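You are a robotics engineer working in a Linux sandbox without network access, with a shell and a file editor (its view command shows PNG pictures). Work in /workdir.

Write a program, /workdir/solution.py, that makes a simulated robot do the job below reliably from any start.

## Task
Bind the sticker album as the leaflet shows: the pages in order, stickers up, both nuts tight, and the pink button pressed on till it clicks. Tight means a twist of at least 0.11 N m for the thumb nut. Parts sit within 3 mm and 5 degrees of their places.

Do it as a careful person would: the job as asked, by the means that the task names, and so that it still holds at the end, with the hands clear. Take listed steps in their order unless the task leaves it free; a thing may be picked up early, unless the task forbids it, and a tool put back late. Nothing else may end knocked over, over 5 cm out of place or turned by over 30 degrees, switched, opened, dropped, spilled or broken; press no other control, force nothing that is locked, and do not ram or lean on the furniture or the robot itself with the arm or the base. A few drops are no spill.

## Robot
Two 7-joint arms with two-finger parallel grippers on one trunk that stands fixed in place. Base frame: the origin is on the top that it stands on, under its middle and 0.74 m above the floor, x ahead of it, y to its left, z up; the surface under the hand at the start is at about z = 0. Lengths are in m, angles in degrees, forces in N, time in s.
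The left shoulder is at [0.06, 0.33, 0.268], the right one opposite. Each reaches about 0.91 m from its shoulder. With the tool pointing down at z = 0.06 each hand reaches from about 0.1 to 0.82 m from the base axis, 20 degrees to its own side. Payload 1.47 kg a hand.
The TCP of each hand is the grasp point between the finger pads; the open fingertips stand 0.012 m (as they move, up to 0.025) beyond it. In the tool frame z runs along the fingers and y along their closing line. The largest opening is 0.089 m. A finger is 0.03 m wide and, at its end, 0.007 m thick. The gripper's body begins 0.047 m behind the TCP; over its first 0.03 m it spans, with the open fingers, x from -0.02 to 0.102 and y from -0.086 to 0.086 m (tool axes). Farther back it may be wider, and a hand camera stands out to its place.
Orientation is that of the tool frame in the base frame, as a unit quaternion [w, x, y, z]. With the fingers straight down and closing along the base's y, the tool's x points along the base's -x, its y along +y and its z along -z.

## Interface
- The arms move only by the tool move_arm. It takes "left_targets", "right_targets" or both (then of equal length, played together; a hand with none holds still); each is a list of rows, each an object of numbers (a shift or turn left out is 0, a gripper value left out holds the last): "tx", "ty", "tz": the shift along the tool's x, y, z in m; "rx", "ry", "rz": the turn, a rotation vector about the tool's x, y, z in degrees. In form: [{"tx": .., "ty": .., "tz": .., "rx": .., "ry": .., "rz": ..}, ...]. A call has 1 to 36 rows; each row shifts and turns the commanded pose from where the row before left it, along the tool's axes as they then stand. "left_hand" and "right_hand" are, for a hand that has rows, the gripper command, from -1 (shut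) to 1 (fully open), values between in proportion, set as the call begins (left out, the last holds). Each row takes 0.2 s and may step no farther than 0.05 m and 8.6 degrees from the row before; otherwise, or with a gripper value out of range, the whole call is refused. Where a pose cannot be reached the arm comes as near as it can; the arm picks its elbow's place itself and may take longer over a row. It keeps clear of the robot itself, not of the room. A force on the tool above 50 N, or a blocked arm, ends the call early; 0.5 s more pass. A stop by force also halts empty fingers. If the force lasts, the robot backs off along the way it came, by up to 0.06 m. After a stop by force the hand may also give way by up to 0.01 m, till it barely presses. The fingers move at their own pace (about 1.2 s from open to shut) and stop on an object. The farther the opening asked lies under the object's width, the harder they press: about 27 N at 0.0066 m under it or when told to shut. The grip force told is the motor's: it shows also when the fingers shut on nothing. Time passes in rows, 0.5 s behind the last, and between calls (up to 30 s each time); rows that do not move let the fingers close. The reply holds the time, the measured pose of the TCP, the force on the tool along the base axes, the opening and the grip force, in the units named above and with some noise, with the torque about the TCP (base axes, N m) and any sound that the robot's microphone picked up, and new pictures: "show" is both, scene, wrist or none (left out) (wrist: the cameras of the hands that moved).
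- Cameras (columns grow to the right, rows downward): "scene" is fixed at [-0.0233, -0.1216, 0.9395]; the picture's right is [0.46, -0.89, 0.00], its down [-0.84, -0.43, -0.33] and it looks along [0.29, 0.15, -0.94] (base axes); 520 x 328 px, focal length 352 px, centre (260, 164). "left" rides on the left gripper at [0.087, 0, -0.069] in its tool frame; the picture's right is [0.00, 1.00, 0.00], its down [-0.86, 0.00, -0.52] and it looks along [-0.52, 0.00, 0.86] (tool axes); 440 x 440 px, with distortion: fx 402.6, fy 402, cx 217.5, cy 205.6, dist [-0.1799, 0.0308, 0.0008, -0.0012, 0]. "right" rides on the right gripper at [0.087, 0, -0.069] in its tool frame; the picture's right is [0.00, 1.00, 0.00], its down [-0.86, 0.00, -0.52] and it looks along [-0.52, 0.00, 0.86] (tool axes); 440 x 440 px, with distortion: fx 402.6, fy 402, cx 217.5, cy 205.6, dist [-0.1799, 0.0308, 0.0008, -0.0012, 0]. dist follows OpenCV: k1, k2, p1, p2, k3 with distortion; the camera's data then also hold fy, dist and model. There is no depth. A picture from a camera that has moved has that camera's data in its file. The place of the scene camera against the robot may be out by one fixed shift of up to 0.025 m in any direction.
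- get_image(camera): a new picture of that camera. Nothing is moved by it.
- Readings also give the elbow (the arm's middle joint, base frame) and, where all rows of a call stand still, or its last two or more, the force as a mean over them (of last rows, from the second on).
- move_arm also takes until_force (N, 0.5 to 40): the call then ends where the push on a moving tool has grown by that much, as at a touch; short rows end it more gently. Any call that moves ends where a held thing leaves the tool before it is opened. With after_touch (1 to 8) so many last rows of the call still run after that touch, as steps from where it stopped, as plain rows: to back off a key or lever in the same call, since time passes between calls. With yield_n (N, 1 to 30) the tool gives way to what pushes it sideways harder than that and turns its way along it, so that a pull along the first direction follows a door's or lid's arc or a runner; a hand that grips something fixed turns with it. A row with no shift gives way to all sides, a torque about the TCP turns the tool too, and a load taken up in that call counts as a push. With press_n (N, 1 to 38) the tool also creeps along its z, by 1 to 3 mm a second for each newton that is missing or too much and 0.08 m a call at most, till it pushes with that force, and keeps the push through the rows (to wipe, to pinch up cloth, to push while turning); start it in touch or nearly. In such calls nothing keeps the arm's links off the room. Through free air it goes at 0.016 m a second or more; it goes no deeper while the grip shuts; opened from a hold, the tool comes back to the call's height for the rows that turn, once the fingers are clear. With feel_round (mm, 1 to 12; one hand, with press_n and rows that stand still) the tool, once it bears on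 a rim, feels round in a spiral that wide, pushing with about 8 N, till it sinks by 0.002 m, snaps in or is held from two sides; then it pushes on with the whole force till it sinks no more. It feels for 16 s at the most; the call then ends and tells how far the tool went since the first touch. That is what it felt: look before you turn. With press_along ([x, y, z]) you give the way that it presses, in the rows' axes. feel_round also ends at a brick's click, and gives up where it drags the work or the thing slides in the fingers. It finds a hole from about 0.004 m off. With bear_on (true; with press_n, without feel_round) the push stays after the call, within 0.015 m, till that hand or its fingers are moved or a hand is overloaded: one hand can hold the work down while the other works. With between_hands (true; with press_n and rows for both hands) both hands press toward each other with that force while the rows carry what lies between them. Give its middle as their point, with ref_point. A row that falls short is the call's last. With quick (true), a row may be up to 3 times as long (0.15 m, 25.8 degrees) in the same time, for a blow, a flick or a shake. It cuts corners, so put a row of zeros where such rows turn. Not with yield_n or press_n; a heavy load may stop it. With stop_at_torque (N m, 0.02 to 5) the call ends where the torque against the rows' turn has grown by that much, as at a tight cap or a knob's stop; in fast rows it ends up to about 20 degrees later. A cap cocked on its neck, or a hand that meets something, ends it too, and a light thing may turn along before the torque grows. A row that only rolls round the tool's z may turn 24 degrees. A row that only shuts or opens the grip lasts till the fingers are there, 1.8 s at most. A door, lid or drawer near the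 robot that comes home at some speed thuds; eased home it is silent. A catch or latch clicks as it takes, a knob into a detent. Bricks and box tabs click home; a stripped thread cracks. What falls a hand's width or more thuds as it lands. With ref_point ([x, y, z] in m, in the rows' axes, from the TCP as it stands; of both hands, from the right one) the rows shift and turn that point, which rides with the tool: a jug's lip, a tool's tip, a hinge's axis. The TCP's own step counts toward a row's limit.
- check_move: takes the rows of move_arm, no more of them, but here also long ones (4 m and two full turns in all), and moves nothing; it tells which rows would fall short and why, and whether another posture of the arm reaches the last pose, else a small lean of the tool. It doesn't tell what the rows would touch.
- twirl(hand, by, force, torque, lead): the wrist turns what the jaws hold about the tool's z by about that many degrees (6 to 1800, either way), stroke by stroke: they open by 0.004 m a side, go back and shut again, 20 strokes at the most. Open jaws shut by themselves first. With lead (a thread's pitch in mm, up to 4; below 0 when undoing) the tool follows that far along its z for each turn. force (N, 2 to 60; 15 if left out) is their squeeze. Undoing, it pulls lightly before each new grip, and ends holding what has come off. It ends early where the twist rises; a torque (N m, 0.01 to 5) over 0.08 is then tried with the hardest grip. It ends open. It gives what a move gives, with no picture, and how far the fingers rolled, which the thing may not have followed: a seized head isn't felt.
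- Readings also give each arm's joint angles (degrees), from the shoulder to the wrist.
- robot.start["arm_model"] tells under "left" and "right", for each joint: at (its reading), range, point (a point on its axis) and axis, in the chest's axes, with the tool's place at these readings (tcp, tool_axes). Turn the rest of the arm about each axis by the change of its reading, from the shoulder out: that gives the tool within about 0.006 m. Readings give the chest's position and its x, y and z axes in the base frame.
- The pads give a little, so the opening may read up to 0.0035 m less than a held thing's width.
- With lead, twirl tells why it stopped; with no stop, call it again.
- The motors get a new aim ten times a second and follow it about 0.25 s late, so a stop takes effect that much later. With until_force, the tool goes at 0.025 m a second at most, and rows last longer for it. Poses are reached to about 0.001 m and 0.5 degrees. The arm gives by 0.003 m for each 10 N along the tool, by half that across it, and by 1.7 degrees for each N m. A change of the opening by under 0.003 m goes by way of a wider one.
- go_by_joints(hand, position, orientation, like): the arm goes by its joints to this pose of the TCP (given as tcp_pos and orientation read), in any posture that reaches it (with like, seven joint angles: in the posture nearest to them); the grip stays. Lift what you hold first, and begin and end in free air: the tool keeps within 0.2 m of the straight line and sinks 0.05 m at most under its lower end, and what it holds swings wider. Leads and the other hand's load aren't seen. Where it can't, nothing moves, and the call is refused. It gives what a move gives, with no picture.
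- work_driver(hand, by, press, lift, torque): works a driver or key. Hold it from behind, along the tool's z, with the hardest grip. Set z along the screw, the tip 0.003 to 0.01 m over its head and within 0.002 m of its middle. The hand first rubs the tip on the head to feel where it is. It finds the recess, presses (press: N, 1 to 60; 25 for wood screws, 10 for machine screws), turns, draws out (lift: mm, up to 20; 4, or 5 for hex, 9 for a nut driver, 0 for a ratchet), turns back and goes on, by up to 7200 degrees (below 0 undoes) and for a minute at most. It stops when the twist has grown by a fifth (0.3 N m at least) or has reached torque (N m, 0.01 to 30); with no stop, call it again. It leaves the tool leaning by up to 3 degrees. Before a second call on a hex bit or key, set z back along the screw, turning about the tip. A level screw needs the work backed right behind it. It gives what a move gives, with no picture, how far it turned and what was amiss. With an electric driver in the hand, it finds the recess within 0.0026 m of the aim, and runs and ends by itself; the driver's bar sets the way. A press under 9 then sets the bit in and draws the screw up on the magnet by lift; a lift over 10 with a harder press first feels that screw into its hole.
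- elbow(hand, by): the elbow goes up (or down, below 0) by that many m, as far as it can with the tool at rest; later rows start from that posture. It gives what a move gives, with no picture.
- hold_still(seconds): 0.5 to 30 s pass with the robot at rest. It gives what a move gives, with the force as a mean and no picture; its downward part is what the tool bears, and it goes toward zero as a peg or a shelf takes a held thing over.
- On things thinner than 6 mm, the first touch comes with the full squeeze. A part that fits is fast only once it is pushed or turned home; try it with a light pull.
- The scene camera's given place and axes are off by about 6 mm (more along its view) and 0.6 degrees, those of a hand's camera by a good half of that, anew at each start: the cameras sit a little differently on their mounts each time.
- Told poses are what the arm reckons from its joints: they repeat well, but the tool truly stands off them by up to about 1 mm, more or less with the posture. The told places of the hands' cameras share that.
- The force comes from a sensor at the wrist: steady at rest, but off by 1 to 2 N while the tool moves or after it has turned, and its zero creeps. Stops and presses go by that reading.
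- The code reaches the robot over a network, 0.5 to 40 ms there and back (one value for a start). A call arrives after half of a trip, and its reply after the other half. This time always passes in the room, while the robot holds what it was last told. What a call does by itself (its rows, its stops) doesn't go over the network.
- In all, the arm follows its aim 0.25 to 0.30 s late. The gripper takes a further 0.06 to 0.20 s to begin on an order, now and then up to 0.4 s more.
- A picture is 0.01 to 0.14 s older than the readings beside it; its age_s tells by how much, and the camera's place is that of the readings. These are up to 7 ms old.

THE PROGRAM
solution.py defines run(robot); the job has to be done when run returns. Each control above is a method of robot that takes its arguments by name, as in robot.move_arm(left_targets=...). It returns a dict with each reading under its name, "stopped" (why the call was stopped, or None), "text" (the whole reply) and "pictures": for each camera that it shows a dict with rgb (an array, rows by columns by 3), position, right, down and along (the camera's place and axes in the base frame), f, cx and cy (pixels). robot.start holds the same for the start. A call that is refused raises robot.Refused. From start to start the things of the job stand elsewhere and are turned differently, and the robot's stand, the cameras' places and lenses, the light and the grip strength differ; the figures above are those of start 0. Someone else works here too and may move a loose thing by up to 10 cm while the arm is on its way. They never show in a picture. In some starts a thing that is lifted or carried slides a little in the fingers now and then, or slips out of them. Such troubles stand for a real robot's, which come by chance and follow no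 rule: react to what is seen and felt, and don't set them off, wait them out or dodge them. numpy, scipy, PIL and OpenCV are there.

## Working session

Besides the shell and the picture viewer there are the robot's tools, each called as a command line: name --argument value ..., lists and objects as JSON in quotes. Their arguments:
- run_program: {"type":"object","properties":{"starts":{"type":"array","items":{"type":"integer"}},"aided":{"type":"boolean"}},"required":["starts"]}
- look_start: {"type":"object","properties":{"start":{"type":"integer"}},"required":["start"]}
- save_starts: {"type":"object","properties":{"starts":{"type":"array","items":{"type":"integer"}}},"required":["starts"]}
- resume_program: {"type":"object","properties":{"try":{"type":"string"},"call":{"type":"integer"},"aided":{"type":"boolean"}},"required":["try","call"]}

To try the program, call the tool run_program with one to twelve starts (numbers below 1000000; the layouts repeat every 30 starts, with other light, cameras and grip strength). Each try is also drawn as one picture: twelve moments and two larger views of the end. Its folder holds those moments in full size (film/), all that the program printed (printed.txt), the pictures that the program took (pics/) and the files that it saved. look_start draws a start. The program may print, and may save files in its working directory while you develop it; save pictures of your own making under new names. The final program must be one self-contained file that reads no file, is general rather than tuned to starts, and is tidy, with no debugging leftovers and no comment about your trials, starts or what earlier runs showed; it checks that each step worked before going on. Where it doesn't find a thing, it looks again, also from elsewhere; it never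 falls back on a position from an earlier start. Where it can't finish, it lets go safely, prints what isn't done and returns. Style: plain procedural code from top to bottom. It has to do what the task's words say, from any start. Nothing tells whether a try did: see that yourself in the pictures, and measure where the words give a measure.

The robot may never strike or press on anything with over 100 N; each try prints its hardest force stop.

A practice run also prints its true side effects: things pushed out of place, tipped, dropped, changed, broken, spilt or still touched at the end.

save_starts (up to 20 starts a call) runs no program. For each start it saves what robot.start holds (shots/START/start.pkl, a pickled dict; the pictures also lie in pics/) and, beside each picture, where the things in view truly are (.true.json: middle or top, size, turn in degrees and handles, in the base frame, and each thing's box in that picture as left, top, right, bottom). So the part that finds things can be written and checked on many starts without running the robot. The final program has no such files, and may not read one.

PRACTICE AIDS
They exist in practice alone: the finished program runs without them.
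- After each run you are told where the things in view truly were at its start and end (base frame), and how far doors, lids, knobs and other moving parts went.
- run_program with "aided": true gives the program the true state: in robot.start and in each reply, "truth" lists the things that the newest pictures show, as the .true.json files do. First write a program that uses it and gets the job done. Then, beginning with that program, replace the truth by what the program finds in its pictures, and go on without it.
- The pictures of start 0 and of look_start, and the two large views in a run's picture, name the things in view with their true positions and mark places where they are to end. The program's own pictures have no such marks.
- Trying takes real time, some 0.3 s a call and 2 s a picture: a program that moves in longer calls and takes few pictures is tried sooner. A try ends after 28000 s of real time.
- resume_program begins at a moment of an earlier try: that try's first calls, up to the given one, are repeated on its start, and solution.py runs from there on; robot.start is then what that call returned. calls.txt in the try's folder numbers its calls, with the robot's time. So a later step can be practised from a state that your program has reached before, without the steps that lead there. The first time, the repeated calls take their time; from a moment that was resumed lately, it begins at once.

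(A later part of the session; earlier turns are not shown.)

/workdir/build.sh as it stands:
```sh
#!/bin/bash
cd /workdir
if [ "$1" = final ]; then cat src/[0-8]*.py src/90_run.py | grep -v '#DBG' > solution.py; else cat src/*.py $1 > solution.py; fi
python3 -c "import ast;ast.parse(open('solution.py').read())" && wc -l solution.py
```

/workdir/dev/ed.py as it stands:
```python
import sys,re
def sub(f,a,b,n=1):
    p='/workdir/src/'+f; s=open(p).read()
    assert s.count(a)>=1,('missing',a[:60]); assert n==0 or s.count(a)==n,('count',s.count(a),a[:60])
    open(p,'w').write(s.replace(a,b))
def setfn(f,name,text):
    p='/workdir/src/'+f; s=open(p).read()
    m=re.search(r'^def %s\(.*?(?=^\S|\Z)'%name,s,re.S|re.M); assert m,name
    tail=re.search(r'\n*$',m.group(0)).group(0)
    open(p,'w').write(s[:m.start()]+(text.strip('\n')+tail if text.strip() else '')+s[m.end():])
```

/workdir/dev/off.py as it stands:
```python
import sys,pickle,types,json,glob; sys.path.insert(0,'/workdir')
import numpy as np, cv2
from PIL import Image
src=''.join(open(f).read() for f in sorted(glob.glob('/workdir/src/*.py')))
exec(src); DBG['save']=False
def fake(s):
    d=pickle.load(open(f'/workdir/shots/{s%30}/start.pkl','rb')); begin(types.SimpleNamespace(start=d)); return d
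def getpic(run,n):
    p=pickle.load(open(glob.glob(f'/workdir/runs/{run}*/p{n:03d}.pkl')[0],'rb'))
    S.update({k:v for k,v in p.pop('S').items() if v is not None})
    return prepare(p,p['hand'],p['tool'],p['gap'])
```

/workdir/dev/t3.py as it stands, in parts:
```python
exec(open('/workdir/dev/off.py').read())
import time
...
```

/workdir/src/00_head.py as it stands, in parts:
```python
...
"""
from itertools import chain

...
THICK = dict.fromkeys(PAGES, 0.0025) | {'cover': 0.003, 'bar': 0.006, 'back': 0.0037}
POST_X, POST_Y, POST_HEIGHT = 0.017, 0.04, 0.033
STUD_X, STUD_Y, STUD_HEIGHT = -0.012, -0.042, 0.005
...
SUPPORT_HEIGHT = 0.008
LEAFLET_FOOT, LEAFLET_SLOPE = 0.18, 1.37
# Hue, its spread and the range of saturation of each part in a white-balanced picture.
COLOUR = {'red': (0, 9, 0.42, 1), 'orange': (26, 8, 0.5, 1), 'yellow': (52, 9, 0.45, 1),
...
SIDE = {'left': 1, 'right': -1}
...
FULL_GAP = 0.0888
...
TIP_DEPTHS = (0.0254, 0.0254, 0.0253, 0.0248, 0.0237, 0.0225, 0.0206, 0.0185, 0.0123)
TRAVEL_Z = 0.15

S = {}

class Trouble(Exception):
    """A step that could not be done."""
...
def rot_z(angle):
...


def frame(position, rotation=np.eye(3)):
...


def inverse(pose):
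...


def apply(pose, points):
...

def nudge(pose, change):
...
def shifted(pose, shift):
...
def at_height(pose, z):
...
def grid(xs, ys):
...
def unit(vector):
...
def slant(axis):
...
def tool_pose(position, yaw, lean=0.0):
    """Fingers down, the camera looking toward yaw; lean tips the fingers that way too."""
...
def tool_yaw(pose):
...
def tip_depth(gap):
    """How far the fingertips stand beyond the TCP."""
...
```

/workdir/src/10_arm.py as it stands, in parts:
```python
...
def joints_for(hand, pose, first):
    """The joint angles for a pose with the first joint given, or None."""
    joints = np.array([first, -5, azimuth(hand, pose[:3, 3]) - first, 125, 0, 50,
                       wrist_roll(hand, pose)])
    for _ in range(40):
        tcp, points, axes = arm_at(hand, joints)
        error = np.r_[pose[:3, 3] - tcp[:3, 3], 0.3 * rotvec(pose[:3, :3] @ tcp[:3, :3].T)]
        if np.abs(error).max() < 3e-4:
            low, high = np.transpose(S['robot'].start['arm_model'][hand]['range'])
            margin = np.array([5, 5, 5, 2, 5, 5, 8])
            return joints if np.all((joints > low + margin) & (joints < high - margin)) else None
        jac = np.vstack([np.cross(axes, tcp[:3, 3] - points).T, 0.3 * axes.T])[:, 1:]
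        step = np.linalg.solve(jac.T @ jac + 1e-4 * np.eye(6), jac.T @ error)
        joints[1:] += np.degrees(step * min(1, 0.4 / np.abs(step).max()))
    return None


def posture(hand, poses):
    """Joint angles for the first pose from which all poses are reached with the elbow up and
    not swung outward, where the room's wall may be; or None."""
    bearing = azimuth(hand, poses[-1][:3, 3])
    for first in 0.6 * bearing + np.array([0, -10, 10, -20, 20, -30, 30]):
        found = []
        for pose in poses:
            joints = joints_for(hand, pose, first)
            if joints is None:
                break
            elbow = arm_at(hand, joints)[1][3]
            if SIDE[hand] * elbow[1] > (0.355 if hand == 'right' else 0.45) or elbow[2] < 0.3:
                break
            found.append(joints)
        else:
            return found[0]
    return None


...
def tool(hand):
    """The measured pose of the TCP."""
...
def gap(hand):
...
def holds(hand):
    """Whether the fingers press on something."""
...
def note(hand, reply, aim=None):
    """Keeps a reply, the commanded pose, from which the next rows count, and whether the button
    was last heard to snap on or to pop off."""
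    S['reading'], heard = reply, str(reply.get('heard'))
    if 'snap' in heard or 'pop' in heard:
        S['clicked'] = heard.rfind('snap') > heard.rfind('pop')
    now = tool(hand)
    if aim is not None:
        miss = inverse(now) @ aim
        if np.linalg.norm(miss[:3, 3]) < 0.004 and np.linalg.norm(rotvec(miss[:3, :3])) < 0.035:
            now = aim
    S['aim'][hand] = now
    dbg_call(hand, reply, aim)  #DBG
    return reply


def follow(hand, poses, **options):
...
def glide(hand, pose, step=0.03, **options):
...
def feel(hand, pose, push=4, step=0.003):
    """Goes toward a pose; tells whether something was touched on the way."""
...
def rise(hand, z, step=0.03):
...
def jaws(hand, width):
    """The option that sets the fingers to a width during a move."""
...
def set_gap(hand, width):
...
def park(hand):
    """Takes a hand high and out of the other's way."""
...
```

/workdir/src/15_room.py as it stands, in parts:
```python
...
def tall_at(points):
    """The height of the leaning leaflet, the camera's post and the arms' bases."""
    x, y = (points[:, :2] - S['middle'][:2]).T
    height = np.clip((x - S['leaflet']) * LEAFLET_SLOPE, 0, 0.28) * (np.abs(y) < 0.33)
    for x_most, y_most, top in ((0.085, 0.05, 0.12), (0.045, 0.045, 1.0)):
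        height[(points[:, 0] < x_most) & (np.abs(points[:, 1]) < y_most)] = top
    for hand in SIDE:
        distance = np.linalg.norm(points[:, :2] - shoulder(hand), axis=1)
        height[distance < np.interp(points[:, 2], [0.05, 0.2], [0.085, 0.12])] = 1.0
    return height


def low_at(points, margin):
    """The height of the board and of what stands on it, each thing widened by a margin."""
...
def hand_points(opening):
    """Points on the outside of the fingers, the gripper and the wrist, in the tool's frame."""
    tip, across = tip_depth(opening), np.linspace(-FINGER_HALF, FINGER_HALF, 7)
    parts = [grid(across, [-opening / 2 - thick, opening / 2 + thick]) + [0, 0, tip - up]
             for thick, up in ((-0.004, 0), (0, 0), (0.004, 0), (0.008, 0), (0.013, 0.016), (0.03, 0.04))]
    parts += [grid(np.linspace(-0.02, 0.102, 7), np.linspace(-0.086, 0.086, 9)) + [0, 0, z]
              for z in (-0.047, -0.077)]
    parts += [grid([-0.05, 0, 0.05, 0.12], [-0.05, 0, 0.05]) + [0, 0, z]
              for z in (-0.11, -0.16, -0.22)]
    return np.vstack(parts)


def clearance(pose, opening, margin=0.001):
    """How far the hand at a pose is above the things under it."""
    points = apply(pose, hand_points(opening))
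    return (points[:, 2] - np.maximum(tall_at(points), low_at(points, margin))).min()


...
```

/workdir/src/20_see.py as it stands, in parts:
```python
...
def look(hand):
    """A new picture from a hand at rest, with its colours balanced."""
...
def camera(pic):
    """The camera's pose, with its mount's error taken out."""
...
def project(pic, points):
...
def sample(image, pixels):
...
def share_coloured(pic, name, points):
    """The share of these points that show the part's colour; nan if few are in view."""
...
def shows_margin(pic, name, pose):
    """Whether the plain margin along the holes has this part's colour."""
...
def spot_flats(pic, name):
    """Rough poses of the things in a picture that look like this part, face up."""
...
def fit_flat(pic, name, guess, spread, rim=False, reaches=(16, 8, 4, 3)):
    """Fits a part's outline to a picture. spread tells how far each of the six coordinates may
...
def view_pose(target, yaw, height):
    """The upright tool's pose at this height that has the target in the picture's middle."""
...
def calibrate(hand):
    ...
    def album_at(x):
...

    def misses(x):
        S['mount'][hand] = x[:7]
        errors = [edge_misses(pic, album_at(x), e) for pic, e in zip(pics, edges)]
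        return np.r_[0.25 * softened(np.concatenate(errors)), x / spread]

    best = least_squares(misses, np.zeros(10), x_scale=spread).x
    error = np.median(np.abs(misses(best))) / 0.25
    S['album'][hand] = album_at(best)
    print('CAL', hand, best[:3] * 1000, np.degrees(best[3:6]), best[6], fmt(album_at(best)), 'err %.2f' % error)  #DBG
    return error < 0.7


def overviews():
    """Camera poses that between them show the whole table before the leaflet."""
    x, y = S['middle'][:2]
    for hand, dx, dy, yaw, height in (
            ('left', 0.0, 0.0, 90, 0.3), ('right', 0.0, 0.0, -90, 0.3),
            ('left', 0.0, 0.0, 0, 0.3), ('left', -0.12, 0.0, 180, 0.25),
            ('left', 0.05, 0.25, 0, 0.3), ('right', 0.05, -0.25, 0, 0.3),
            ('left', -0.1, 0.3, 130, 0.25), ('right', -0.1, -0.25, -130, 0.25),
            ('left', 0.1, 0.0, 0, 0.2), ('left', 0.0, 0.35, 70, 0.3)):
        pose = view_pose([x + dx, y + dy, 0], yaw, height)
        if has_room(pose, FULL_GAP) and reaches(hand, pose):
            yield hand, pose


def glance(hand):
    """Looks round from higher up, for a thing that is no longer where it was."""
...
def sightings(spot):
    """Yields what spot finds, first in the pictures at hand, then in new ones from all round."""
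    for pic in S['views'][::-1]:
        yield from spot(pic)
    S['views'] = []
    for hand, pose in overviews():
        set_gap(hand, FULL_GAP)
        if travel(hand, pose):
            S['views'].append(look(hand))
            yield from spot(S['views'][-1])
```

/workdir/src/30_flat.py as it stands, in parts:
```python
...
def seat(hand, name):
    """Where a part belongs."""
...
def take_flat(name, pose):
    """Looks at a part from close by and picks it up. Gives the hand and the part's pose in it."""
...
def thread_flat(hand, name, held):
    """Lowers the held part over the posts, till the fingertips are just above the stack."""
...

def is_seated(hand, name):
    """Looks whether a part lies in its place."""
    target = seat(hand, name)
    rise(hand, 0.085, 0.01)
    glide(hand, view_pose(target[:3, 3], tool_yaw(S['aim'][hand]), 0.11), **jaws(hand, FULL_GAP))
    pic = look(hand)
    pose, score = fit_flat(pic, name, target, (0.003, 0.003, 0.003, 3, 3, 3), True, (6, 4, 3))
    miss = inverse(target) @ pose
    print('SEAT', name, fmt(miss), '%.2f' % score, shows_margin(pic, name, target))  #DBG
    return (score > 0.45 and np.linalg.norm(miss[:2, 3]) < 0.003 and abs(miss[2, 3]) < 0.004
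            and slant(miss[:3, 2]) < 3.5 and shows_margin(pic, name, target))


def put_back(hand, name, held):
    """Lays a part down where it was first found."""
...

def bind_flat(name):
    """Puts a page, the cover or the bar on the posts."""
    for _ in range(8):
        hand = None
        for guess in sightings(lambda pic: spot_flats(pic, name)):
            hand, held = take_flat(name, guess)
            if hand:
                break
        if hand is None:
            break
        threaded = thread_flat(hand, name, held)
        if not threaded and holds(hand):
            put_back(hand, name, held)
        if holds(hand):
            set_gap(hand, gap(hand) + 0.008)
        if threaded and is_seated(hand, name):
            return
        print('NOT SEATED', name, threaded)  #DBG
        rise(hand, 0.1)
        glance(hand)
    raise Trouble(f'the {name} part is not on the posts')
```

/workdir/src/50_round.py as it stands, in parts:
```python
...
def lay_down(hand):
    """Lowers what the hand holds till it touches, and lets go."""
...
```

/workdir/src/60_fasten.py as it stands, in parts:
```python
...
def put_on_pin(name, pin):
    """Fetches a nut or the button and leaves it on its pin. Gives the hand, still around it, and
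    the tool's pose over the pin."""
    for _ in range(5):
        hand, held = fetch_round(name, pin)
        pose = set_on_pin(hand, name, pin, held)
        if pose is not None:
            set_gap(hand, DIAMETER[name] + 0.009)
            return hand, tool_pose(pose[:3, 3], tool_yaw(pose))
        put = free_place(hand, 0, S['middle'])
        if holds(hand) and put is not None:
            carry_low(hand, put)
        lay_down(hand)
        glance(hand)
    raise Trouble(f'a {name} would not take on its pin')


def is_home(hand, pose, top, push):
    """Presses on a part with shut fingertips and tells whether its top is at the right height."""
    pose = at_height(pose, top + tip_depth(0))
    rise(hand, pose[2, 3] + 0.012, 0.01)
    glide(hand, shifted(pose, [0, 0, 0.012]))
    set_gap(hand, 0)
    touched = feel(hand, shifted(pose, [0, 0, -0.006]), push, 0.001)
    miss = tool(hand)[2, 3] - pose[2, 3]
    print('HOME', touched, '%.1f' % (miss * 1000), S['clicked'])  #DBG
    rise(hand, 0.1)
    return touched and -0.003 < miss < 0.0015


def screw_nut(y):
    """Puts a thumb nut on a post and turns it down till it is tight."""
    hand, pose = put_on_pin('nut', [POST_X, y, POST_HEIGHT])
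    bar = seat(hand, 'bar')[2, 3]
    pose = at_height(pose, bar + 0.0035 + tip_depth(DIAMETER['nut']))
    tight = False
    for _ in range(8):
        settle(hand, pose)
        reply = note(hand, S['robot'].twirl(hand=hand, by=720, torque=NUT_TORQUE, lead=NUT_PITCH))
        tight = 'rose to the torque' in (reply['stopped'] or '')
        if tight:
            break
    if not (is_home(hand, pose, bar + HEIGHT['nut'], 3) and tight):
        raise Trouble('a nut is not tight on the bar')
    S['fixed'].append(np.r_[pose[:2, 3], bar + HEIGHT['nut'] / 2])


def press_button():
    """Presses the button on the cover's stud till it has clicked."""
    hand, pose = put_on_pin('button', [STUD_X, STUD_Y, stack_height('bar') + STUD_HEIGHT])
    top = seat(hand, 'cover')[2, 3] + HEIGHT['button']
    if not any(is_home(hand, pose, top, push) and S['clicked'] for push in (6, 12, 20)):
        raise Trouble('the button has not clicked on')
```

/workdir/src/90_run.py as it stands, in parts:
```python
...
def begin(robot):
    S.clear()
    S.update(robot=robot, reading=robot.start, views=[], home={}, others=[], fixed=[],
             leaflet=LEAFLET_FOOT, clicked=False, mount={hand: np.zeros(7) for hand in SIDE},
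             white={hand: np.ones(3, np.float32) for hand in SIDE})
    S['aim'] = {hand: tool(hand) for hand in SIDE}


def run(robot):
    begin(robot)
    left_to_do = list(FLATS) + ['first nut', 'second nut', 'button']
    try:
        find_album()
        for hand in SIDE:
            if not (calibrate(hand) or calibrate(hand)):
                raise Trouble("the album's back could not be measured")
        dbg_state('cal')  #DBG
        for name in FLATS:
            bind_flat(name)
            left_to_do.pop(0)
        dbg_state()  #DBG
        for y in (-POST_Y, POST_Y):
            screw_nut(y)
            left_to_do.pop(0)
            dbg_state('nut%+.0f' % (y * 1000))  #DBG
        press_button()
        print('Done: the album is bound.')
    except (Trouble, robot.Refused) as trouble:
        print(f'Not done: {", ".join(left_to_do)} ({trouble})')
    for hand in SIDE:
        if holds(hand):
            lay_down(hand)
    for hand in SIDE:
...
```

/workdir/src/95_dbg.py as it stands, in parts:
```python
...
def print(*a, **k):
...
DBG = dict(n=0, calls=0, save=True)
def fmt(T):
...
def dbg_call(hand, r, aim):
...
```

```bash
cd /workdir; sed -n '560,580p' runs/020_start20/log.txt | cut -c1-260; sed -n '375,382p' runs/020_start9/log.txt | cut -c1-330; grep -h "PLAN.*put -\?[0-9]" runs/020*/log.txt | cut -c1-100; grep -h "carry_low<fetch\|feel<lay_down" runs/020*/log.txt | grep -v " s[01] " | cut -c1-150
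```

```text
  .413 871s l swing<travel [202.4 99.3 150.0] y76 s0 e [ 0.2 -0.2  0. ] F [0.2, 0.1, 0.3] g88.8/0 el0.40 J4,7=161,-59 
  .414 872s l travel<measure_round [202.4 99.9 71.5] y77 s0 e [0.2 0.4 0.5] F [0.1, 0.3, 0.3] g88.8/0 el0.35 J4,7=167,-58 
  .415 873s l look<measure_round [202.4 99.9 71.5] y77 s0 e [0.2 0.4 0.5] F [0.2, 0.2, 0.4] g88.8/0 el0.35 J4,7=168,-58 
  PIC 67
ROUND button [65, 66, 67] [204.  101.   10.1] tilt 42 to 180 err 0.12 cost 8.3 next (np.float64(31.3), 54) [0.7, 0.2, 1.0]
PLAN button 0.93 left yaw 180 lean -40 put 0 held [-6.5  0.  20.3] left 2
  .416 875s l set_gap<fetch_round [202.4 99.9 71.5] y77 s0 e [0.2 0.4 0.5] F [0.3, 0.1, 0.5] g27.2/0 el0.35 J4,7=168,-58 
  .417 876s l rise<travel [202.9 99.5 149.9] y77 s0 e [ 0.7 -0.  -0.1] F [-0.3, 0.4, 0.0] g27.2/0 el0.40 J4,7=161,-59 
REFUSED it found no way there; nothing moved [195.9 101.0 150.0 | 0.1 40.0 -0.2]
  .418 882s l swing<travel [196.0 100.4 149.9] y180 s40 e [ 0.1 -0.6 -0.1] F [0.6, -0.2, 0.3] g27.2/0 el0.47 J4,7=169,125 
  .419 883s l travel<fetch_round [195.9 101.2 75.1] y180 s40 e [-0.   0.2  0.3] F [0.4, -0.6, -0.1] g27.2/0 el0.39 J4,7=171,140 
  .420 884s l settle<grip_round [195.9 101.3 47.8] y180 s40 e [-0.   0.3 -0. ] F [0.3, -0.4, 0.7] g27.2/0 el0.35 J4,7=170,148 
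  .421 887s l feel<grip_round [195.5 100.9 30.0] y180 s40 e [-0.4 -0.1  0.2] F [0.2, 0.1, -0.1] g27.2/0 el0.31 J4,7=169,153 
  .422 888s l set_gap<grip_round [195.5 100.9 29.9] y180 s40 e [-0.4 -0.1  0.1] F [0.2, 0.3, -0.2] g17.9/21 el0.31 J4,7=169,153 
  .423 889s l rise<grip_round [195.4 100.8 41.9] y180 s40 e [-0.5 -0.2  0. ] F [-0.2, 0.3, -0.4] g17.9/21 el0.34 J4,7=170,149 
  .424 891s l rise<carry_low [195.2 101.2 102.1] y180 s40 e [-0.7  0.2  0.2] F [0.2, 0.0, -0.3] g17.9/21 el0.43 J4,7=171,133 
  .425 895s l carry_low<fetch_round [273.0 -17.3 47.4] y122 s1 e None F [0.1, 0.2, -0.5] g8.5/0 el0.23 J4,7=142,-10 stopped in row 16 (left hand): the held thing left the tool; the commanded pose is now the measured one
  .426 896s l rise<lay_down [273.6 -17.0 77.7] y122 s1 e [0.6 0.3 0.3] F [-0.3, 0.0, -0.2] g8.5/0 el0.26 J4,7=142,-4 
  .427 898s l set_gap<glance [273.7 -17.1 77.5] y122 s1 e [0.7 0.2 0.1] F [-0.2, -0.1, -0.3] g88.8/0 el0.26 J4,7=142,-4 
  .428 900s l glance<fetch_round [273.1 -16.7 250.0] y122 s0 e [0.1 0.6 0. ] F [0.0, 0.3, -0.4] g88.8/0 el0.37 J4,7=126,11 
  .429 901s l look<glance [273.2 -17.0 250.3] y122 s0 e [0.2 0.3 0.3] F [-0.2, 0.2, -0.4] g88.8/0 el0.37 J4,7=126,10 
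  .257 387s r set_gap<fetch_round [174.4 193.2 70.9] y123 s0 e [ 0.2 -0.  -0.6] F [-0.2, 0.2, 0.4] g28.2/0 el-0.18 J4,7=112,147 
  .258 389s r rise<travel [173.9 192.7 149.7] y123 s0 e [-0.3 -0.5 -0.3] F [-0.3, 0.5, -0.1] g28.2/0 el-0.21 J4,7=109,143 
REFUSED it found no way there; nothing moved [175.2 194.2 150.0 | -0.0 0.0 -45.0]
  .259 389s r swing<travel [174.5 193.5 150.1] y125 s0 e None F [-0.2, -0.4, 0.0] g28.2/0 el-0.21 J4,7=108,141 right hand out of reach, approached as far as the arm can: row 1 (row 1: the arm would meet the other arm; short by 0.0 m and 3.0 degrees)
PLAN nut -4.44 right yaw 120 lean 0 put None held [ 0.   0.  19.8] left 0
  .260 390s r swing<travel [175.6 194.5 150.0] y120 s0 e [0.4 0.3 0. ] F [-0.4, -0.2, 0.0] g28.2/0 el-0.21 J4,7=108,146 
  .261 392s r travel<fetch_round [175.0 194.1 71.0] y120 s0 e [-0.2 -0.1  0. ] F [-0.1, -0.3, 0.0] g28.2/0 el-0.18 J4,7=112,151 
  .262 393s r settle<grip_round [175.4 194.2 43.9] y120 s0 e [ 0.2 -0.  -0.1] F [0.0, -0.1, 0.0] g28.2/0 el-0.17 J4,7=112,152 
PLAN button 0.93 left yaw 180 lean -40 put 0 held [-6.5  0.  20.3] left 2
PLAN nut 0.70 left yaw -165 lean 15 put 15 held [ 9.9  0.  20.7] left 0
PLAN button 1.34 left yaw -159 lean 0 put -65 held [-9.   0.  17.3] left 29
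PLAN nut 5.91 left yaw 1 lean -15 put 25 held [-4.8  0.  20.4] left 106
PLAN nut 6.30 left yaw 0 lean 15 put -65 held [-2.3  0.  23.6] left 100
PLAN nut 5.82 right yaw -180 lean 15 put -65 held [-2.4  0.  23.5] left 100
PLAN nut 1.12 left yaw 66 lean -15 put 15 held [-0.8 -0.  20.4] left 30
PLAN nut 6.65 left yaw 0 lean 0 put -65 held [-9.  0. 19.] left 115
PLAN nut 1.03 left yaw -161 lean 0 put -65 held [-9.  -0.  17.3] left 3
PLAN button 1.61 left yaw 4 lean 0 put -65 held [-9.   0.  17.4] left 31
  .677 822s l carry_low<fetch_round [283.1 185.5 50.0] y147 s15 e [-0.8 -0.9  0.7] F [0.3, -0.1, 0.6] g18.5/28 el0.31 J4,7=157,-2 
  .678 824s l feel<lay_down [283.6 186.2 38.2] y147 s15 e [-0.3 -0.2 -0. ] F [-0.1, 0.1, -0.4] g18.5/27 el0.31 J4,7=157,-1 stopped in row 8 (left hand
  .962 1505s l carry_low<fetch_round [267.2 -50.1 46.6] y119 s65 e [-0.2 -0.2  0.4] F [-0.2, 0.7, 0.8] g17.5/25 el0.06 J4,7=157,39 
  .963 1508s l feel<lay_down [267.3 -50.0 32.8] y119 s65 e [-0.1 -0.1 -0. ] F [-0.2, 0.0, 0.3] g17.5/25 el0.05 J4,7=156,39 stopped in row 10 (left han
  .380 733s l carry_low<fetch_round [452.1 185.0 47.3] y-169 s65 e [-0.5  0.5  0.3] F [0.3, 0.5, -0.1] g18.5/22 el0.24 J4,7=147,-4 
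  .381 736s l feel<lay_down [452.6 184.6 33.3] y-169 s65 e [0.  0.1 0. ] F [-0.7, 0.7, 0.6] g18.5/22 el0.19 J4,7=147,5 stopped in row 9 (left hand): t
  .280 412s r carry_low<fetch_round [264.4 116.2 46.8] y-114 s65 e [ 0.2 -0.5  0.3] F [0.0, 0.0, 0.5] g18.3/24 el-0.06 J4,7=149,36 
  .281 415s r feel<lay_down [264.8 116.6 33.4] y-114 s65 e [ 0.6 -0.1  0. ] F [0.3, -0.3, 0.6] g18.3/24 el-0.06 J4,7=147,36 stopped in row 10 (right h
  .309 459s l carry_low<fetch_round [278.6 133.1 50.4] y138 s15 e [ 0.  -0.1  1.1] F [1.3, -0.5, 1.0] g18.3/22 el0.30 J4,7=151,-1 
  .310 461s l feel<lay_down [279.2 132.7 38.3] y138 s15 e [ 0.6 -0.5  0. ] F [-0.1, 0.0, 0.5] g18.3/22 el0.29 J4,7=151,0 stopped in row 8 (left hand):
  .320 630s l carry_low<fetch_round [451.3 235.4 46.5] y-162 s65 e [-0.6  0.2  0.6] F [0.2, 0.6, -0.8] g18.8/19 el0.25 J4,7=150,1 
  .321 632s l feel<lay_down [452.2 235.2 35.6] y-162 s65 e [ 0.3 -0.   0. ] F [0.0, -0.4, 0.2] g18.3/19 el0.21 J4,7=150,8 stopped in row 8 (left hand)
  .346 673s l carry_low<fetch_round [452.2 235.2 46.8] y-162 s65 e [ 0.3 -0.  -0.4] F [-0.1, 0.1, -0.5] g18.3/16 el0.27 J4,7=158,171 
  .347 675s l feel<lay_down [451.7 234.7 33.5] y-162 s65 e [-0.2 -0.5 -0. ] F [0.0, 0.1, 0.6] g18.3/17 el0.26 J4,7=157,172 stopped in row 9 (left hand
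  .384 867s l carry_low<fetch_round [458.3 -2.6 61.6] y139 s64 e [2.1 2.4 2.8] F [5.1, -3.0, 10.9] g17.6/26 el0.35 J4,7=146,-56 
  .385 867s l feel<lay_down [456.2 -3.1 62.4] y139 s64 e [-2.1 -0.5 -0. ] F [0.8, 0.5, 2.3] g17.6/25 el0.35 J4,7=146,-56 stopped in row 1 (left hand):
```

```bash
cd /workdir; grep -h "screw_nut<run" runs/020_start8/log.txt | grep -v "settle\|is_home\|put_on" | cut -c1-520; cat runs/020_start8/printed.txt | head; ls runs/020_start8 | grep -v "^[fp][0-9]"
```

```text
  .273 449s l screw_nut<run [389.9 70.5 64.6] y90 s0 e None F [-0.1, 0.1, -0.1] g28.7/0 el0.29 J4,7=139,-48 fingers rolled: 720.0 ; strokes: 6
  .276 501s l screw_nut<run [388.1 70.0 65.1] y90 s0 e None F [0.1, 0.3, -0.2] g28.7/0 el0.29 J4,7=139,-49 fingers rolled: 720.0 ; strokes: 6
  .282 554s l screw_nut<run [389.1 70.0 63.6] y90 s0 e None F [-0.2, 0.5, -0.1] g28.7/0 el0.29 J4,7=139,-49 fingers rolled: 720.0 ; strokes: 6
  .284 567s l screw_nut<run [389.3 68.6 65.2] y74 s0 e None F [-0.2, 0.1, 0.0] g28.7/0 el0.29 J4,7=139,-63 fingers rolled: 1.0 ; strokes: 2 ; stopped: the twist at the wrist rose to the torque asked for
  .385 779s l screw_nut<run [388.2 151.4 64.4] y90 s0 e None F [-0.2, 0.0, -0.1] g28.7/0 el0.30 J4,7=148,-61 fingers rolled: 720.0 ; strokes: 6
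  .387 829s l screw_nut<run [389.7 151.2 64.4] y90 s0 e None F [-0.2, 0.0, -0.1] g28.7/0 el0.30 J4,7=148,-61 fingers rolled: 720.0 ; strokes: 6
  .390 880s l screw_nut<run [389.3 150.1 63.7] y90 s0 e None F [0.1, 0.0, -0.2] g28.7/0 el0.30 J4,7=148,-61 fingers rolled: 720.0 ; strokes: 6
  .393 894s l screw_nut<run [389.7 149.7 65.8] y69 s0 e None F [-0.2, -0.1, -0.2] g28.7/0 el0.30 J4,7=148,-83 fingers rolled: 17.0 ; strokes: 2 ; stopped: the twist at the wrist rose to the torque asked for
Done: the album is bound.
calls.txt
film
film.png
log.txt
pics
printed.txt
solution.py
state.pkl
statecal.pkl
statenut+40.pkl
statenut-40.pkl
```

```bash
cd /workdir; for s in 9 17 20 23 25 29; do grep -h "fingers rolled" runs/020_start$s/log.txt | sed 's/.*fingers rolled: //; s/ ; strokes: /\//; s/ ; stopped: the twist at the wrist rose to the torque asked for/T/' | tr '\n' ' '; echo; done
cat > /tmp/e.py <<'E'
import sys; sys.path.insert(0,'/workdir/dev')
from ed import *
sub('00_head.py',"POST_X, POST_Y, POST_HEIGHT = 0.017, 0.04, 0.033","POST_X, POST_Y, POST_HEIGHT, POST_RADIUS = 0.017, 0.04, 0.033, 0.002")
sub('00_head.py',"LEAFLET_FOOT, LEAFLET_SLOPE = 0.18, 1.37","LEAFLET_FOOT, LEAFLET_SLOPE = 0.18, 1.37\nWALL_Y = -0.54")
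sub('00_head.py',"TRAVEL_Z = 0.15","""TRAVEL_Z = 0.15
# An elbow swings outward as its joint nears the stop, and on the right stands the room's wall.
ELBOW_OUT, ELBOW_MARGIN = {'left': 0.45, 'right': 0.355}, {'left': 2, 'right': 12}""")
sub('00_head.py',"from itertools import chain","from contextlib import suppress\nfrom itertools import chain")
sub('10_arm.py',"np.array([5, 5, 5, 2, 5, 5, 8])","np.array([5, 5, 5, ELBOW_MARGIN[hand], 5, 5, 8])")
sub('10_arm.py',"(0.355 if hand == 'right' else 0.45)","ELBOW_OUT[hand]")
sub('10_arm.py',"not swung outward, where the room's wall may be; or None","not swung outward, or None")
sub('10_arm.py',"""    dbg_call(hand, reply, aim)  #DBG
""","""    dbg_call(hand, reply, aim)  #DBG
    if 'arm was blocked' in (reply['stopped'] or ''):
        raise Trouble(f'the {hand} arm met something')
""")
sub('15_room.py','"""The height of the leaning leaflet, the camera\'s post and the arms\' bases."""','"""The height of the leaning leaflet, the wall, the trunk and the arms\' bases."""')
sub('15_room.py',"    for x_most, y_most","    height[y < WALL_Y] = 1.0\n    for x_most, y_most")
sub('15_room.py',"[0.05, 0.2], [0.085, 0.12]","[0.12, 0.2], [0.072, 0.11]")
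sub('15_room.py',"""    parts += [grid([-0.05, 0, 0.05, 0.12], [-0.05, 0, 0.05]) + [0, 0, z]
              for z in (-0.11, -0.16, -0.22)]""","""    parts += [grid([-0.06, 0, 0.06, 0.12], [-0.05, 0, 0.05]) + [0, 0, z]
              for z in (-0.11, -0.16, -0.22)]""")
setfn('15_room.py','clearance','''
def clearance(pose, opening, margin=0.002):
    """How far the hand at a pose is above the things under it. Behind the fingers, where its
    points lie far apart, the margin is wider."""
    local = hand_points(opening)
    margin = margin + np.interp(-local[:, 2:], (0.04, 0.047, 0.11), (0, 0.01, 0.025))
    points = apply(pose, local)
    return (points[:, 2] - np.maximum(tall_at(points), low_at(points, margin))).min()
''')
# album
sub('20_see.py',"    S['album'][hand] = album_at(best)\n","    S['album'][hand] = album_at(best)\n    S['middle'] = S['album'][hand][:3, 3]\n")
setfn('20_see.py','glance','')
sub('20_see.py',"def overviews():",'''def track_posts(pic):
    """Finds the posts' tips by their outlines, since the album can shift in its jig."""
    album, steps = S['album'][pic['hand']], np.linspace(-0.004, 0.004, 41)
    eye, shifts, contrasts = apply(inverse(album), camera(pic)[:3, 3]), grid(steps, steps), []
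    for y in (-POST_Y, POST_Y):
        tip = np.array([POST_X, y, POST_HEIGHT - POST_RADIUS])
        side = unit(np.cross(tip - eye, [0, 0, 1]))
        end = unit(np.cross(side, tip - eye))
        rim = [(tip - [0, 0, down], sign * side)
               for down in np.linspace(0.001, 0.005, 4) for sign in (-1, 1)]
        rim += [(tip, np.cos(a) * side + np.sin(a) * end) for a in np.linspace(0, np.pi, 9)]
        centres, normals = np.transpose(rim, (1, 0, 2))
        inner, outer = (
            sample(pic['smooth'], project(pic, apply(album, shifts[:, None] + centres + r * normals)))
            for r in (POST_RADIUS - 0.0005, POST_RADIUS + 0.0005))
        contrasts.append(np.sqrt(np.linalg.norm(inner - outer, axis=-1)).mean(1).reshape(41, 41))
    along = sum(c.max(0) for c in contrasts).argmax()
    first, second = (steps[c[:, along].argmax()] for c in contrasts)
    clear = min(c[:, along].max() / np.median(c) for c in contrasts)
    print('POSTS %.1f %.1f %.1f  %.2f' % (first * 1000, second * 1000, steps[along] * 1000, clear))  #DBG
    if clear > 1.3 and np.hypot(max(abs(first), abs(second)), steps[along]) > 0.001:
        change = [(first + second) / 2, steps[along], 0, 0, 0, (first - second) / (2 * POST_Y)]
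        S['album'] = {hand: nudge(pose, change) for hand, pose in S['album'].items()}


def overviews():''')
setfn('30_flat.py','is_seated','''
def is_home(hand, pose, top, push):
    """Presses on a part with shut fingertips and tells whether its top is at the right height."""
    pose = at_height(pose, top + tip_depth(0))
    above = S['middle'][2] + POST_HEIGHT + 0.016 + tip_depth(0)
    rise(hand, above, 0.01)
    glide(hand, at_height(pose, above))
    set_gap(hand, 0)
    touched = feel(hand, shifted(pose, [0, 0, -0.006]), push, 0.001)
    miss = tool(hand)[2, 3] - pose[2, 3]
    print('HOME', touched, '%.1f' % (miss * 1000), S['clicked'])  #DBG
    rise(hand, 0.1)
    return touched and -0.0035 < miss < 0.0005


def is_seated(hand, name):
    """Looks whether a part lies in its place. One that hangs on the posts is pressed down."""
    yaw = tool_yaw(S['aim'][hand])
    rise(hand, 0.085, 0.01)
    glide(hand, view_pose(seat(hand, name)[:3, 3], yaw, 0.11), **jaws(hand, FULL_GAP))
    pic = look(hand)
    track_posts(pic)
    target = seat(hand, name)
    for guess in [target] + spot_flats(pic, name):
        if name == 'bar' and guess[:3, 0] @ target[:3, 0] < 0:
            guess = guess @ frame([0, 0, 0], rot_z(180))
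        pose, score = fit_flat(pic, name, guess, (0.003, 0.003, 0.003, 3, 3, 3), True, (6, 4, 3))
        miss = inverse(target) @ pose
        holes = grid([0 if name == 'bar' else POST_X], [-POST_Y, POST_Y])
        off = np.linalg.norm((apply(miss, holes) - holes)[:, :2], axis=1).max()
        print('SEAT', name, fmt(miss), '%.2f' % score, 'off %.1f' % (off * 1000), shows_margin(pic, name, pose))  #DBG
        if score > 0.45 and off < 0.0035 and shows_margin(pic, name, pose):
            if abs(miss[2, 3]) < 0.0022 and slant(miss[:3, 2]) < 2.5:
                return True
            between = tool_pose(apply(target, holes.mean(0)), yaw)
            return is_home(hand, between, target[2, 3], 6)
    return False
''')
setfn('30_flat.py','bind_flat','''
def bind_flat(name):
    """Puts a page, the cover or the bar on the posts."""
    for _ in range(10):
        hand = None
        for guess in sightings(lambda pic: spot_flats(pic, name)):
            hand, held = take_flat(name, guess)
            if hand:
                break
        if hand is None:
            break
        if not thread_flat(hand, name, held) and holds(hand):
            put_back(hand, name, held)
        if holds(hand):
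            set_gap(hand, gap(hand) + 0.008)
        if is_seated(hand, name):
            return
        print('NOT SEATED', name)  #DBG
        S['views'] = []
    raise Trouble(f'the {name} part is not on the posts')
''')
setfn('60_fasten.py','is_home','')
sub('60_fasten.py',"        glance(hand)\n","        S['views'] = []\n")
sub('50_round.py',"        glance(hand)\n","        S['views'] = []\n")
sub('90_run.py','''    for hand in SIDE:
        if holds(hand):
            lay_down(hand)
    for hand in SIDE:
        park(hand)''','''    for step in (lay_down, park):
        for hand in SIDE:
            with suppress(Trouble, robot.Refused):
                step(hand)''')
E
python3 /tmp/e.py; ./build.sh; cat > dev/t6.py <<'E'
exec(open('/workdir/dev/off.py').read())
import re,io,contextlib
for run in sys.argv[1:]:
    s=int(run.split('start')[1]); fake(s); L=open(f'runs/{run}/log.txt').read(); out=[]
    for m in re.finditer(r'FIT (\d+) (\w+) .*\nSEAT \w+ \[(\S+) (\S+) ',L):
        o=io.StringIO()
        with contextlib.redirect_stdout(o):
            p=getpic(run,int(m[1])); track_posts(p)
            p=getpic(run,int(m[1])); S['album']={h:shifted(a,[-0.012,0.01,0]) for h,a in S['album'].items()}; track_posts(p)
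        a,b=o.getvalue().strip().split('\n'); out.append(a[6:]+'/'+b[-4:])
    print(s,' | '.join(out))
E
python3 dev/t6.py 020_start{8,9,17,20,23,25,29}
```

```text
720.0/5 720.0/5 720.0/5 1.0/2T 720.0/6 720.0/6 720.0/6 17.0/2T 
720.0/6 720.0/6 711.0/7T 720.0/6 720.0/6 720.0/6 10.0/2T 
720.0/5 720.0/5 720.0/5 1.0/2T 720.0/6 720.0/6 720.0/6 17.0/2T 
720.0/6 720.0/6 720.0/6 1.0/2T 720.0/5 720.0/5 720.0/5 27.0/2T 
720.0/6 720.0/6 700.0/7T 720.0/6 720.0/6 720.0/6 10.0/2T 
720.0/6 720.0/6 700.0/7T 720.0/5 720.0/5 720.0/5 1.0/2T 
1490 solution.py
8 0.0 -0.2 0.2  1.77/1.26 | -0.4 0.0 -0.8  1.94/1.53 | -0.2 0.4 -0.2  1.95/1.68 | 0.0 0.2 -0.6  2.00/1.32 | 0.4 0.4 0.0  1.88/1.92 | 0.0 -0.2 0.2  1.82/1.36 | 0.6 0.0 0.6  1.90/1.26 | 0.6 0.2 0.8  1.84/1.23
9 0.0 -0.4 0.6  1.50/1.33 | 0.2 0.4 0.2  2.20/1.78 | -0.4 -0.6 -0.2  2.01/1.44 | 0.0 0.0 -0.2  2.04/1.47 | 0.0 0.0 -0.2  1.81/1.96 | 0.2 0.4 -0.6  2.00/1.83 | 0.4 0.2 -0.6  2.08/1.25 | 0.4 0.4 -0.8  2.03/1.56
17 0.0 3.4 0.2  1.56/1.31 | 0.0 0.0 0.2  1.71/1.31 | 0.0 0.2 0.0  2.07/1.79 | 0.0 0.0 0.2  2.11/1.43 | 0.0 0.0 0.6  1.99/1.91 | 0.2 0.2 0.4  1.94/1.42 | 0.4 0.0 0.4  1.84/1.20 | 0.8 0.6 0.2  1.75/1.36
20 -0.2 2.8 -0.2  1.51/1.44 | 0.2 0.0 0.0  1.92/1.32 | -0.2 -0.2 0.4  1.87/1.58 | -0.4 -0.2 -0.4  1.94/1.23 | 0.2 0.4 -0.2  1.94/2.13 | 0.2 0.4 0.4  1.81/1.23 | 0.8 0.4 0.4  1.74/1.42 | 1.2 0.4 0.8  1.76/1.67
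23 -0.2 3.2 -0.2  1.59/1.24 | 0.0 0.0 -0.4  2.13/1.29 | 0.2 0.4 0.2  1.91/1.47 | -1.6 -2.0 -0.2  1.89/1.49 | -1.0 -1.8 -0.6  1.96/1.22 | -1.0 -0.4 1.2  1.68/1.08 | -1.2 -1.4 0.0  1.86/2.06 | -1.4 -2.0 0.2  1.70/1.23 | -1.4 -2.0 0.2  1.78/1.06 | -1.0 -2.0 -0.2  1.72/1.38 | -0.8 -2.0 -0.4  2.33/1.29
25 -0.2 3.2 0.6  1.66/1.33 | -0.2 -0.2 0.2  2.01/1.43 | 0.2 0.4 -0.2  2.03/1.63 | 0.0 0.0 0.0  1.82/1.46 | -0.4 -0.2 0.0  1.98/2.19 | -0.6 -0.4 -0.4  1.83/1.74 | 0.2 -0.2 -0.2  1.77/1.64 | 0.2 -0.2 -0.2  1.95/1.63
29 0.0 -0.2 0.2  1.66/1.26 | 0.0 0.0 0.6  2.05/1.73 | 0.0 0.0 0.0  2.25/1.79 | -0.2 -0.2 0.4  1.81/1.41 | -0.2 -0.2 0.2  1.94/1.97 | -0.2 -0.2 0.4  1.87/1.31 | 0.2 -0.2 0.0  1.65/1.48 | 0.4 0.2 -0.2  2.02/1.53
```

```bash
cd /workdir; cat > /tmp/e.py <<'E'
import sys; sys.path.insert(0,'/workdir/dev')
from ed import *
setfn('20_see.py','track_posts','''
def track_posts(pic):
    """Finds the posts' tips by their outlines, since the album can shift in its jig."""
    jig, rim = S['jig'][pic['hand']], []
    eye = apply(inverse(jig), camera(pic)[:3, 3])
    for y in (-POST_Y, POST_Y):
        tip = np.array([POST_X, y, POST_HEIGHT - POST_RADIUS])
        side = unit(np.cross(tip - eye, [0, 0, 1]))
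        end = unit(np.cross(side, tip - eye))
        rim += [(tip - [0, 0, down], sign * side)
                for down in np.linspace(0.001, 0.005, 4) for sign in (-1, 1)]
        rim += [(tip, np.cos(a) * side + np.sin(a) * end) for a in np.linspace(0, np.pi, 9)]
    axes, normals = np.transpose(rim, (1, 0, 2))
    shifts = grid(*[np.linspace(-0.0032, 0.0032, 33)] * 2)
    inner, outer = (
        sample(pic['smooth'], project(pic, apply(jig, shifts[:, None] + axes + radius * normals)))
        for radius in (POST_RADIUS - 0.0005, POST_RADIUS + 0.0005))
    shift = shifts[np.sqrt(np.linalg.norm(inner - outer, axis=-1)).mean(1).argmax()]
    print('POSTS %.1f %.1f  %.2f' % (*shift[:2] * 1000, share_coloured(pic, 'nut', apply(jig, axes + shift))))  #DBG
    if share_coloured(pic, 'nut', apply(jig, axes + shift)) > 0.6:
        shift = shift * (np.linalg.norm(shift) > 0.0009)
        S['album'] = {hand: pose @ frame(shift) for hand, pose in S['jig'].items()}
''')
sub('20_see.py',"    S['album'][hand] = album_at(best)\n","    S['album'][hand] = S['jig'][hand] = album_at(best)\n")
sub('90_run.py',"home={},","jig={}, home={},")
E
python3 /tmp/e.py; ./build.sh; cat > dev/t6.py <<'E'
exec(open('/workdir/dev/off.py').read())
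import re,io,contextlib
for run in sys.argv[1:]:
    s=int(run.split('start')[1]); fake(s); L=open(f'runs/{run}/log.txt').read(); out=[]
    for m in re.finditer(r'FIT (\d+) (\w+) .*\nSEAT \w+ \[(\S+) (\S+) ',L):
        o=io.StringIO()
        with contextlib.redirect_stdout(o):
            p=getpic(run,int(m[1])); S['jig']=dict(S['album']); track_posts(p)
            p=getpic(run,int(m[1])); S['jig']={h:shifted(a,[-0.012,0.01,0]) for h,a in S['album'].items()}; track_posts(p)
        a,b=o.getvalue().strip().split('\n'); out.append(a[6:]+'/'+b[-4:])
    print(s,' | '.join(out))
E
python3 dev/t6.py 020_start{8,9,17,20,23,25,29,6,15,27}
```

```text
1488 solution.py
8 0.0 0.4  1.00/0.00 | -0.2 -0.8  1.00/0.00 | 0.0 -0.2  1.00/0.00 | 0.2 -0.6  1.00/0.00 | 0.4 0.0  1.00/0.00 | 0.0 0.2  1.00/0.00 | 0.2 0.6  1.00/0.00 | 0.6 0.8  1.00/0.00
9 0.0 0.6  1.00/0.00 | 0.4 0.2  1.00/0.00 | -0.4 -0.2  1.00/0.44 | 0.0 -0.2  1.00/0.00 | 0.0 -0.2  1.00/0.00 | 0.4 -0.6  1.00/0.00 | 0.2 -0.6  1.00/0.00 | 0.4 -0.8  1.00/0.00
17 -0.2 0.4  1.00/0.00 | 0.0 0.2  1.00/0.00 | 0.0 0.0  1.00/0.26 | 0.0 0.2  1.00/0.00 | 0.0 0.6  1.00/0.00 | 0.2 0.4  1.00/0.00 | 0.2 0.2  1.00/0.00 | 0.8 0.4  1.00/0.00
20 -0.2 0.2  1.00/0.00 | 0.2 0.2  1.00/0.00 | -0.2 0.4  1.00/1.00 | -0.4 -0.6  1.00/0.00 | 0.2 0.0  1.00/0.00 | 0.2 0.2  1.00/0.00 | 0.4 0.4  1.00/0.00 | 0.8 0.8  1.00/0.00
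23 -0.2 0.2  1.00/0.00 | 0.0 -0.4  1.00/0.00 | 0.4 0.2  1.00/0.00 | -1.8 -0.2  1.00/0.00 | -1.6 -0.6  1.00/0.00 | -0.8 1.2  1.00/0.00 | -1.4 0.0  1.00/0.00 | -1.6 0.2  1.00/0.00 | -1.6 0.2  1.00/0.00 | -1.6 -0.2  1.00/0.00 | -1.2 -0.4  1.00/0.00
25 -0.2 1.0  1.00/0.06 | -0.2 0.2  1.00/0.00 | 0.2 -0.2  1.00/0.26 | 0.0 0.0  1.00/0.00 | -0.2 0.0  1.00/0.00 | -0.4 -0.4  1.00/0.00 | -0.2 -0.2  1.00/0.00 | 0.0 -0.2  1.00/0.00
29 -0.2 0.2  1.00/0.00 | 0.0 0.6  1.00/0.00 | 0.0 0.0  1.00/0.44 | -0.2 0.4  1.00/0.00 | -0.2 0.2  1.00/0.00 | -0.2 0.4  1.00/0.00 | 0.0 -0.2  1.00/0.00 | 0.4 -0.2  1.00/0.00
6 0.2 0.4  1.00/0.00 | 0.0 0.0  1.00/0.00 | 0.0 0.0  1.00/0.32
15 -0.2 0.0  1.00/0.00 | 0.0 -0.2  1.00/0.00 | -0.2 -0.4  1.00/0.50
27 -0.2 0.0  1.00/0.00 | -0.2 -0.4  1.00/0.00
```

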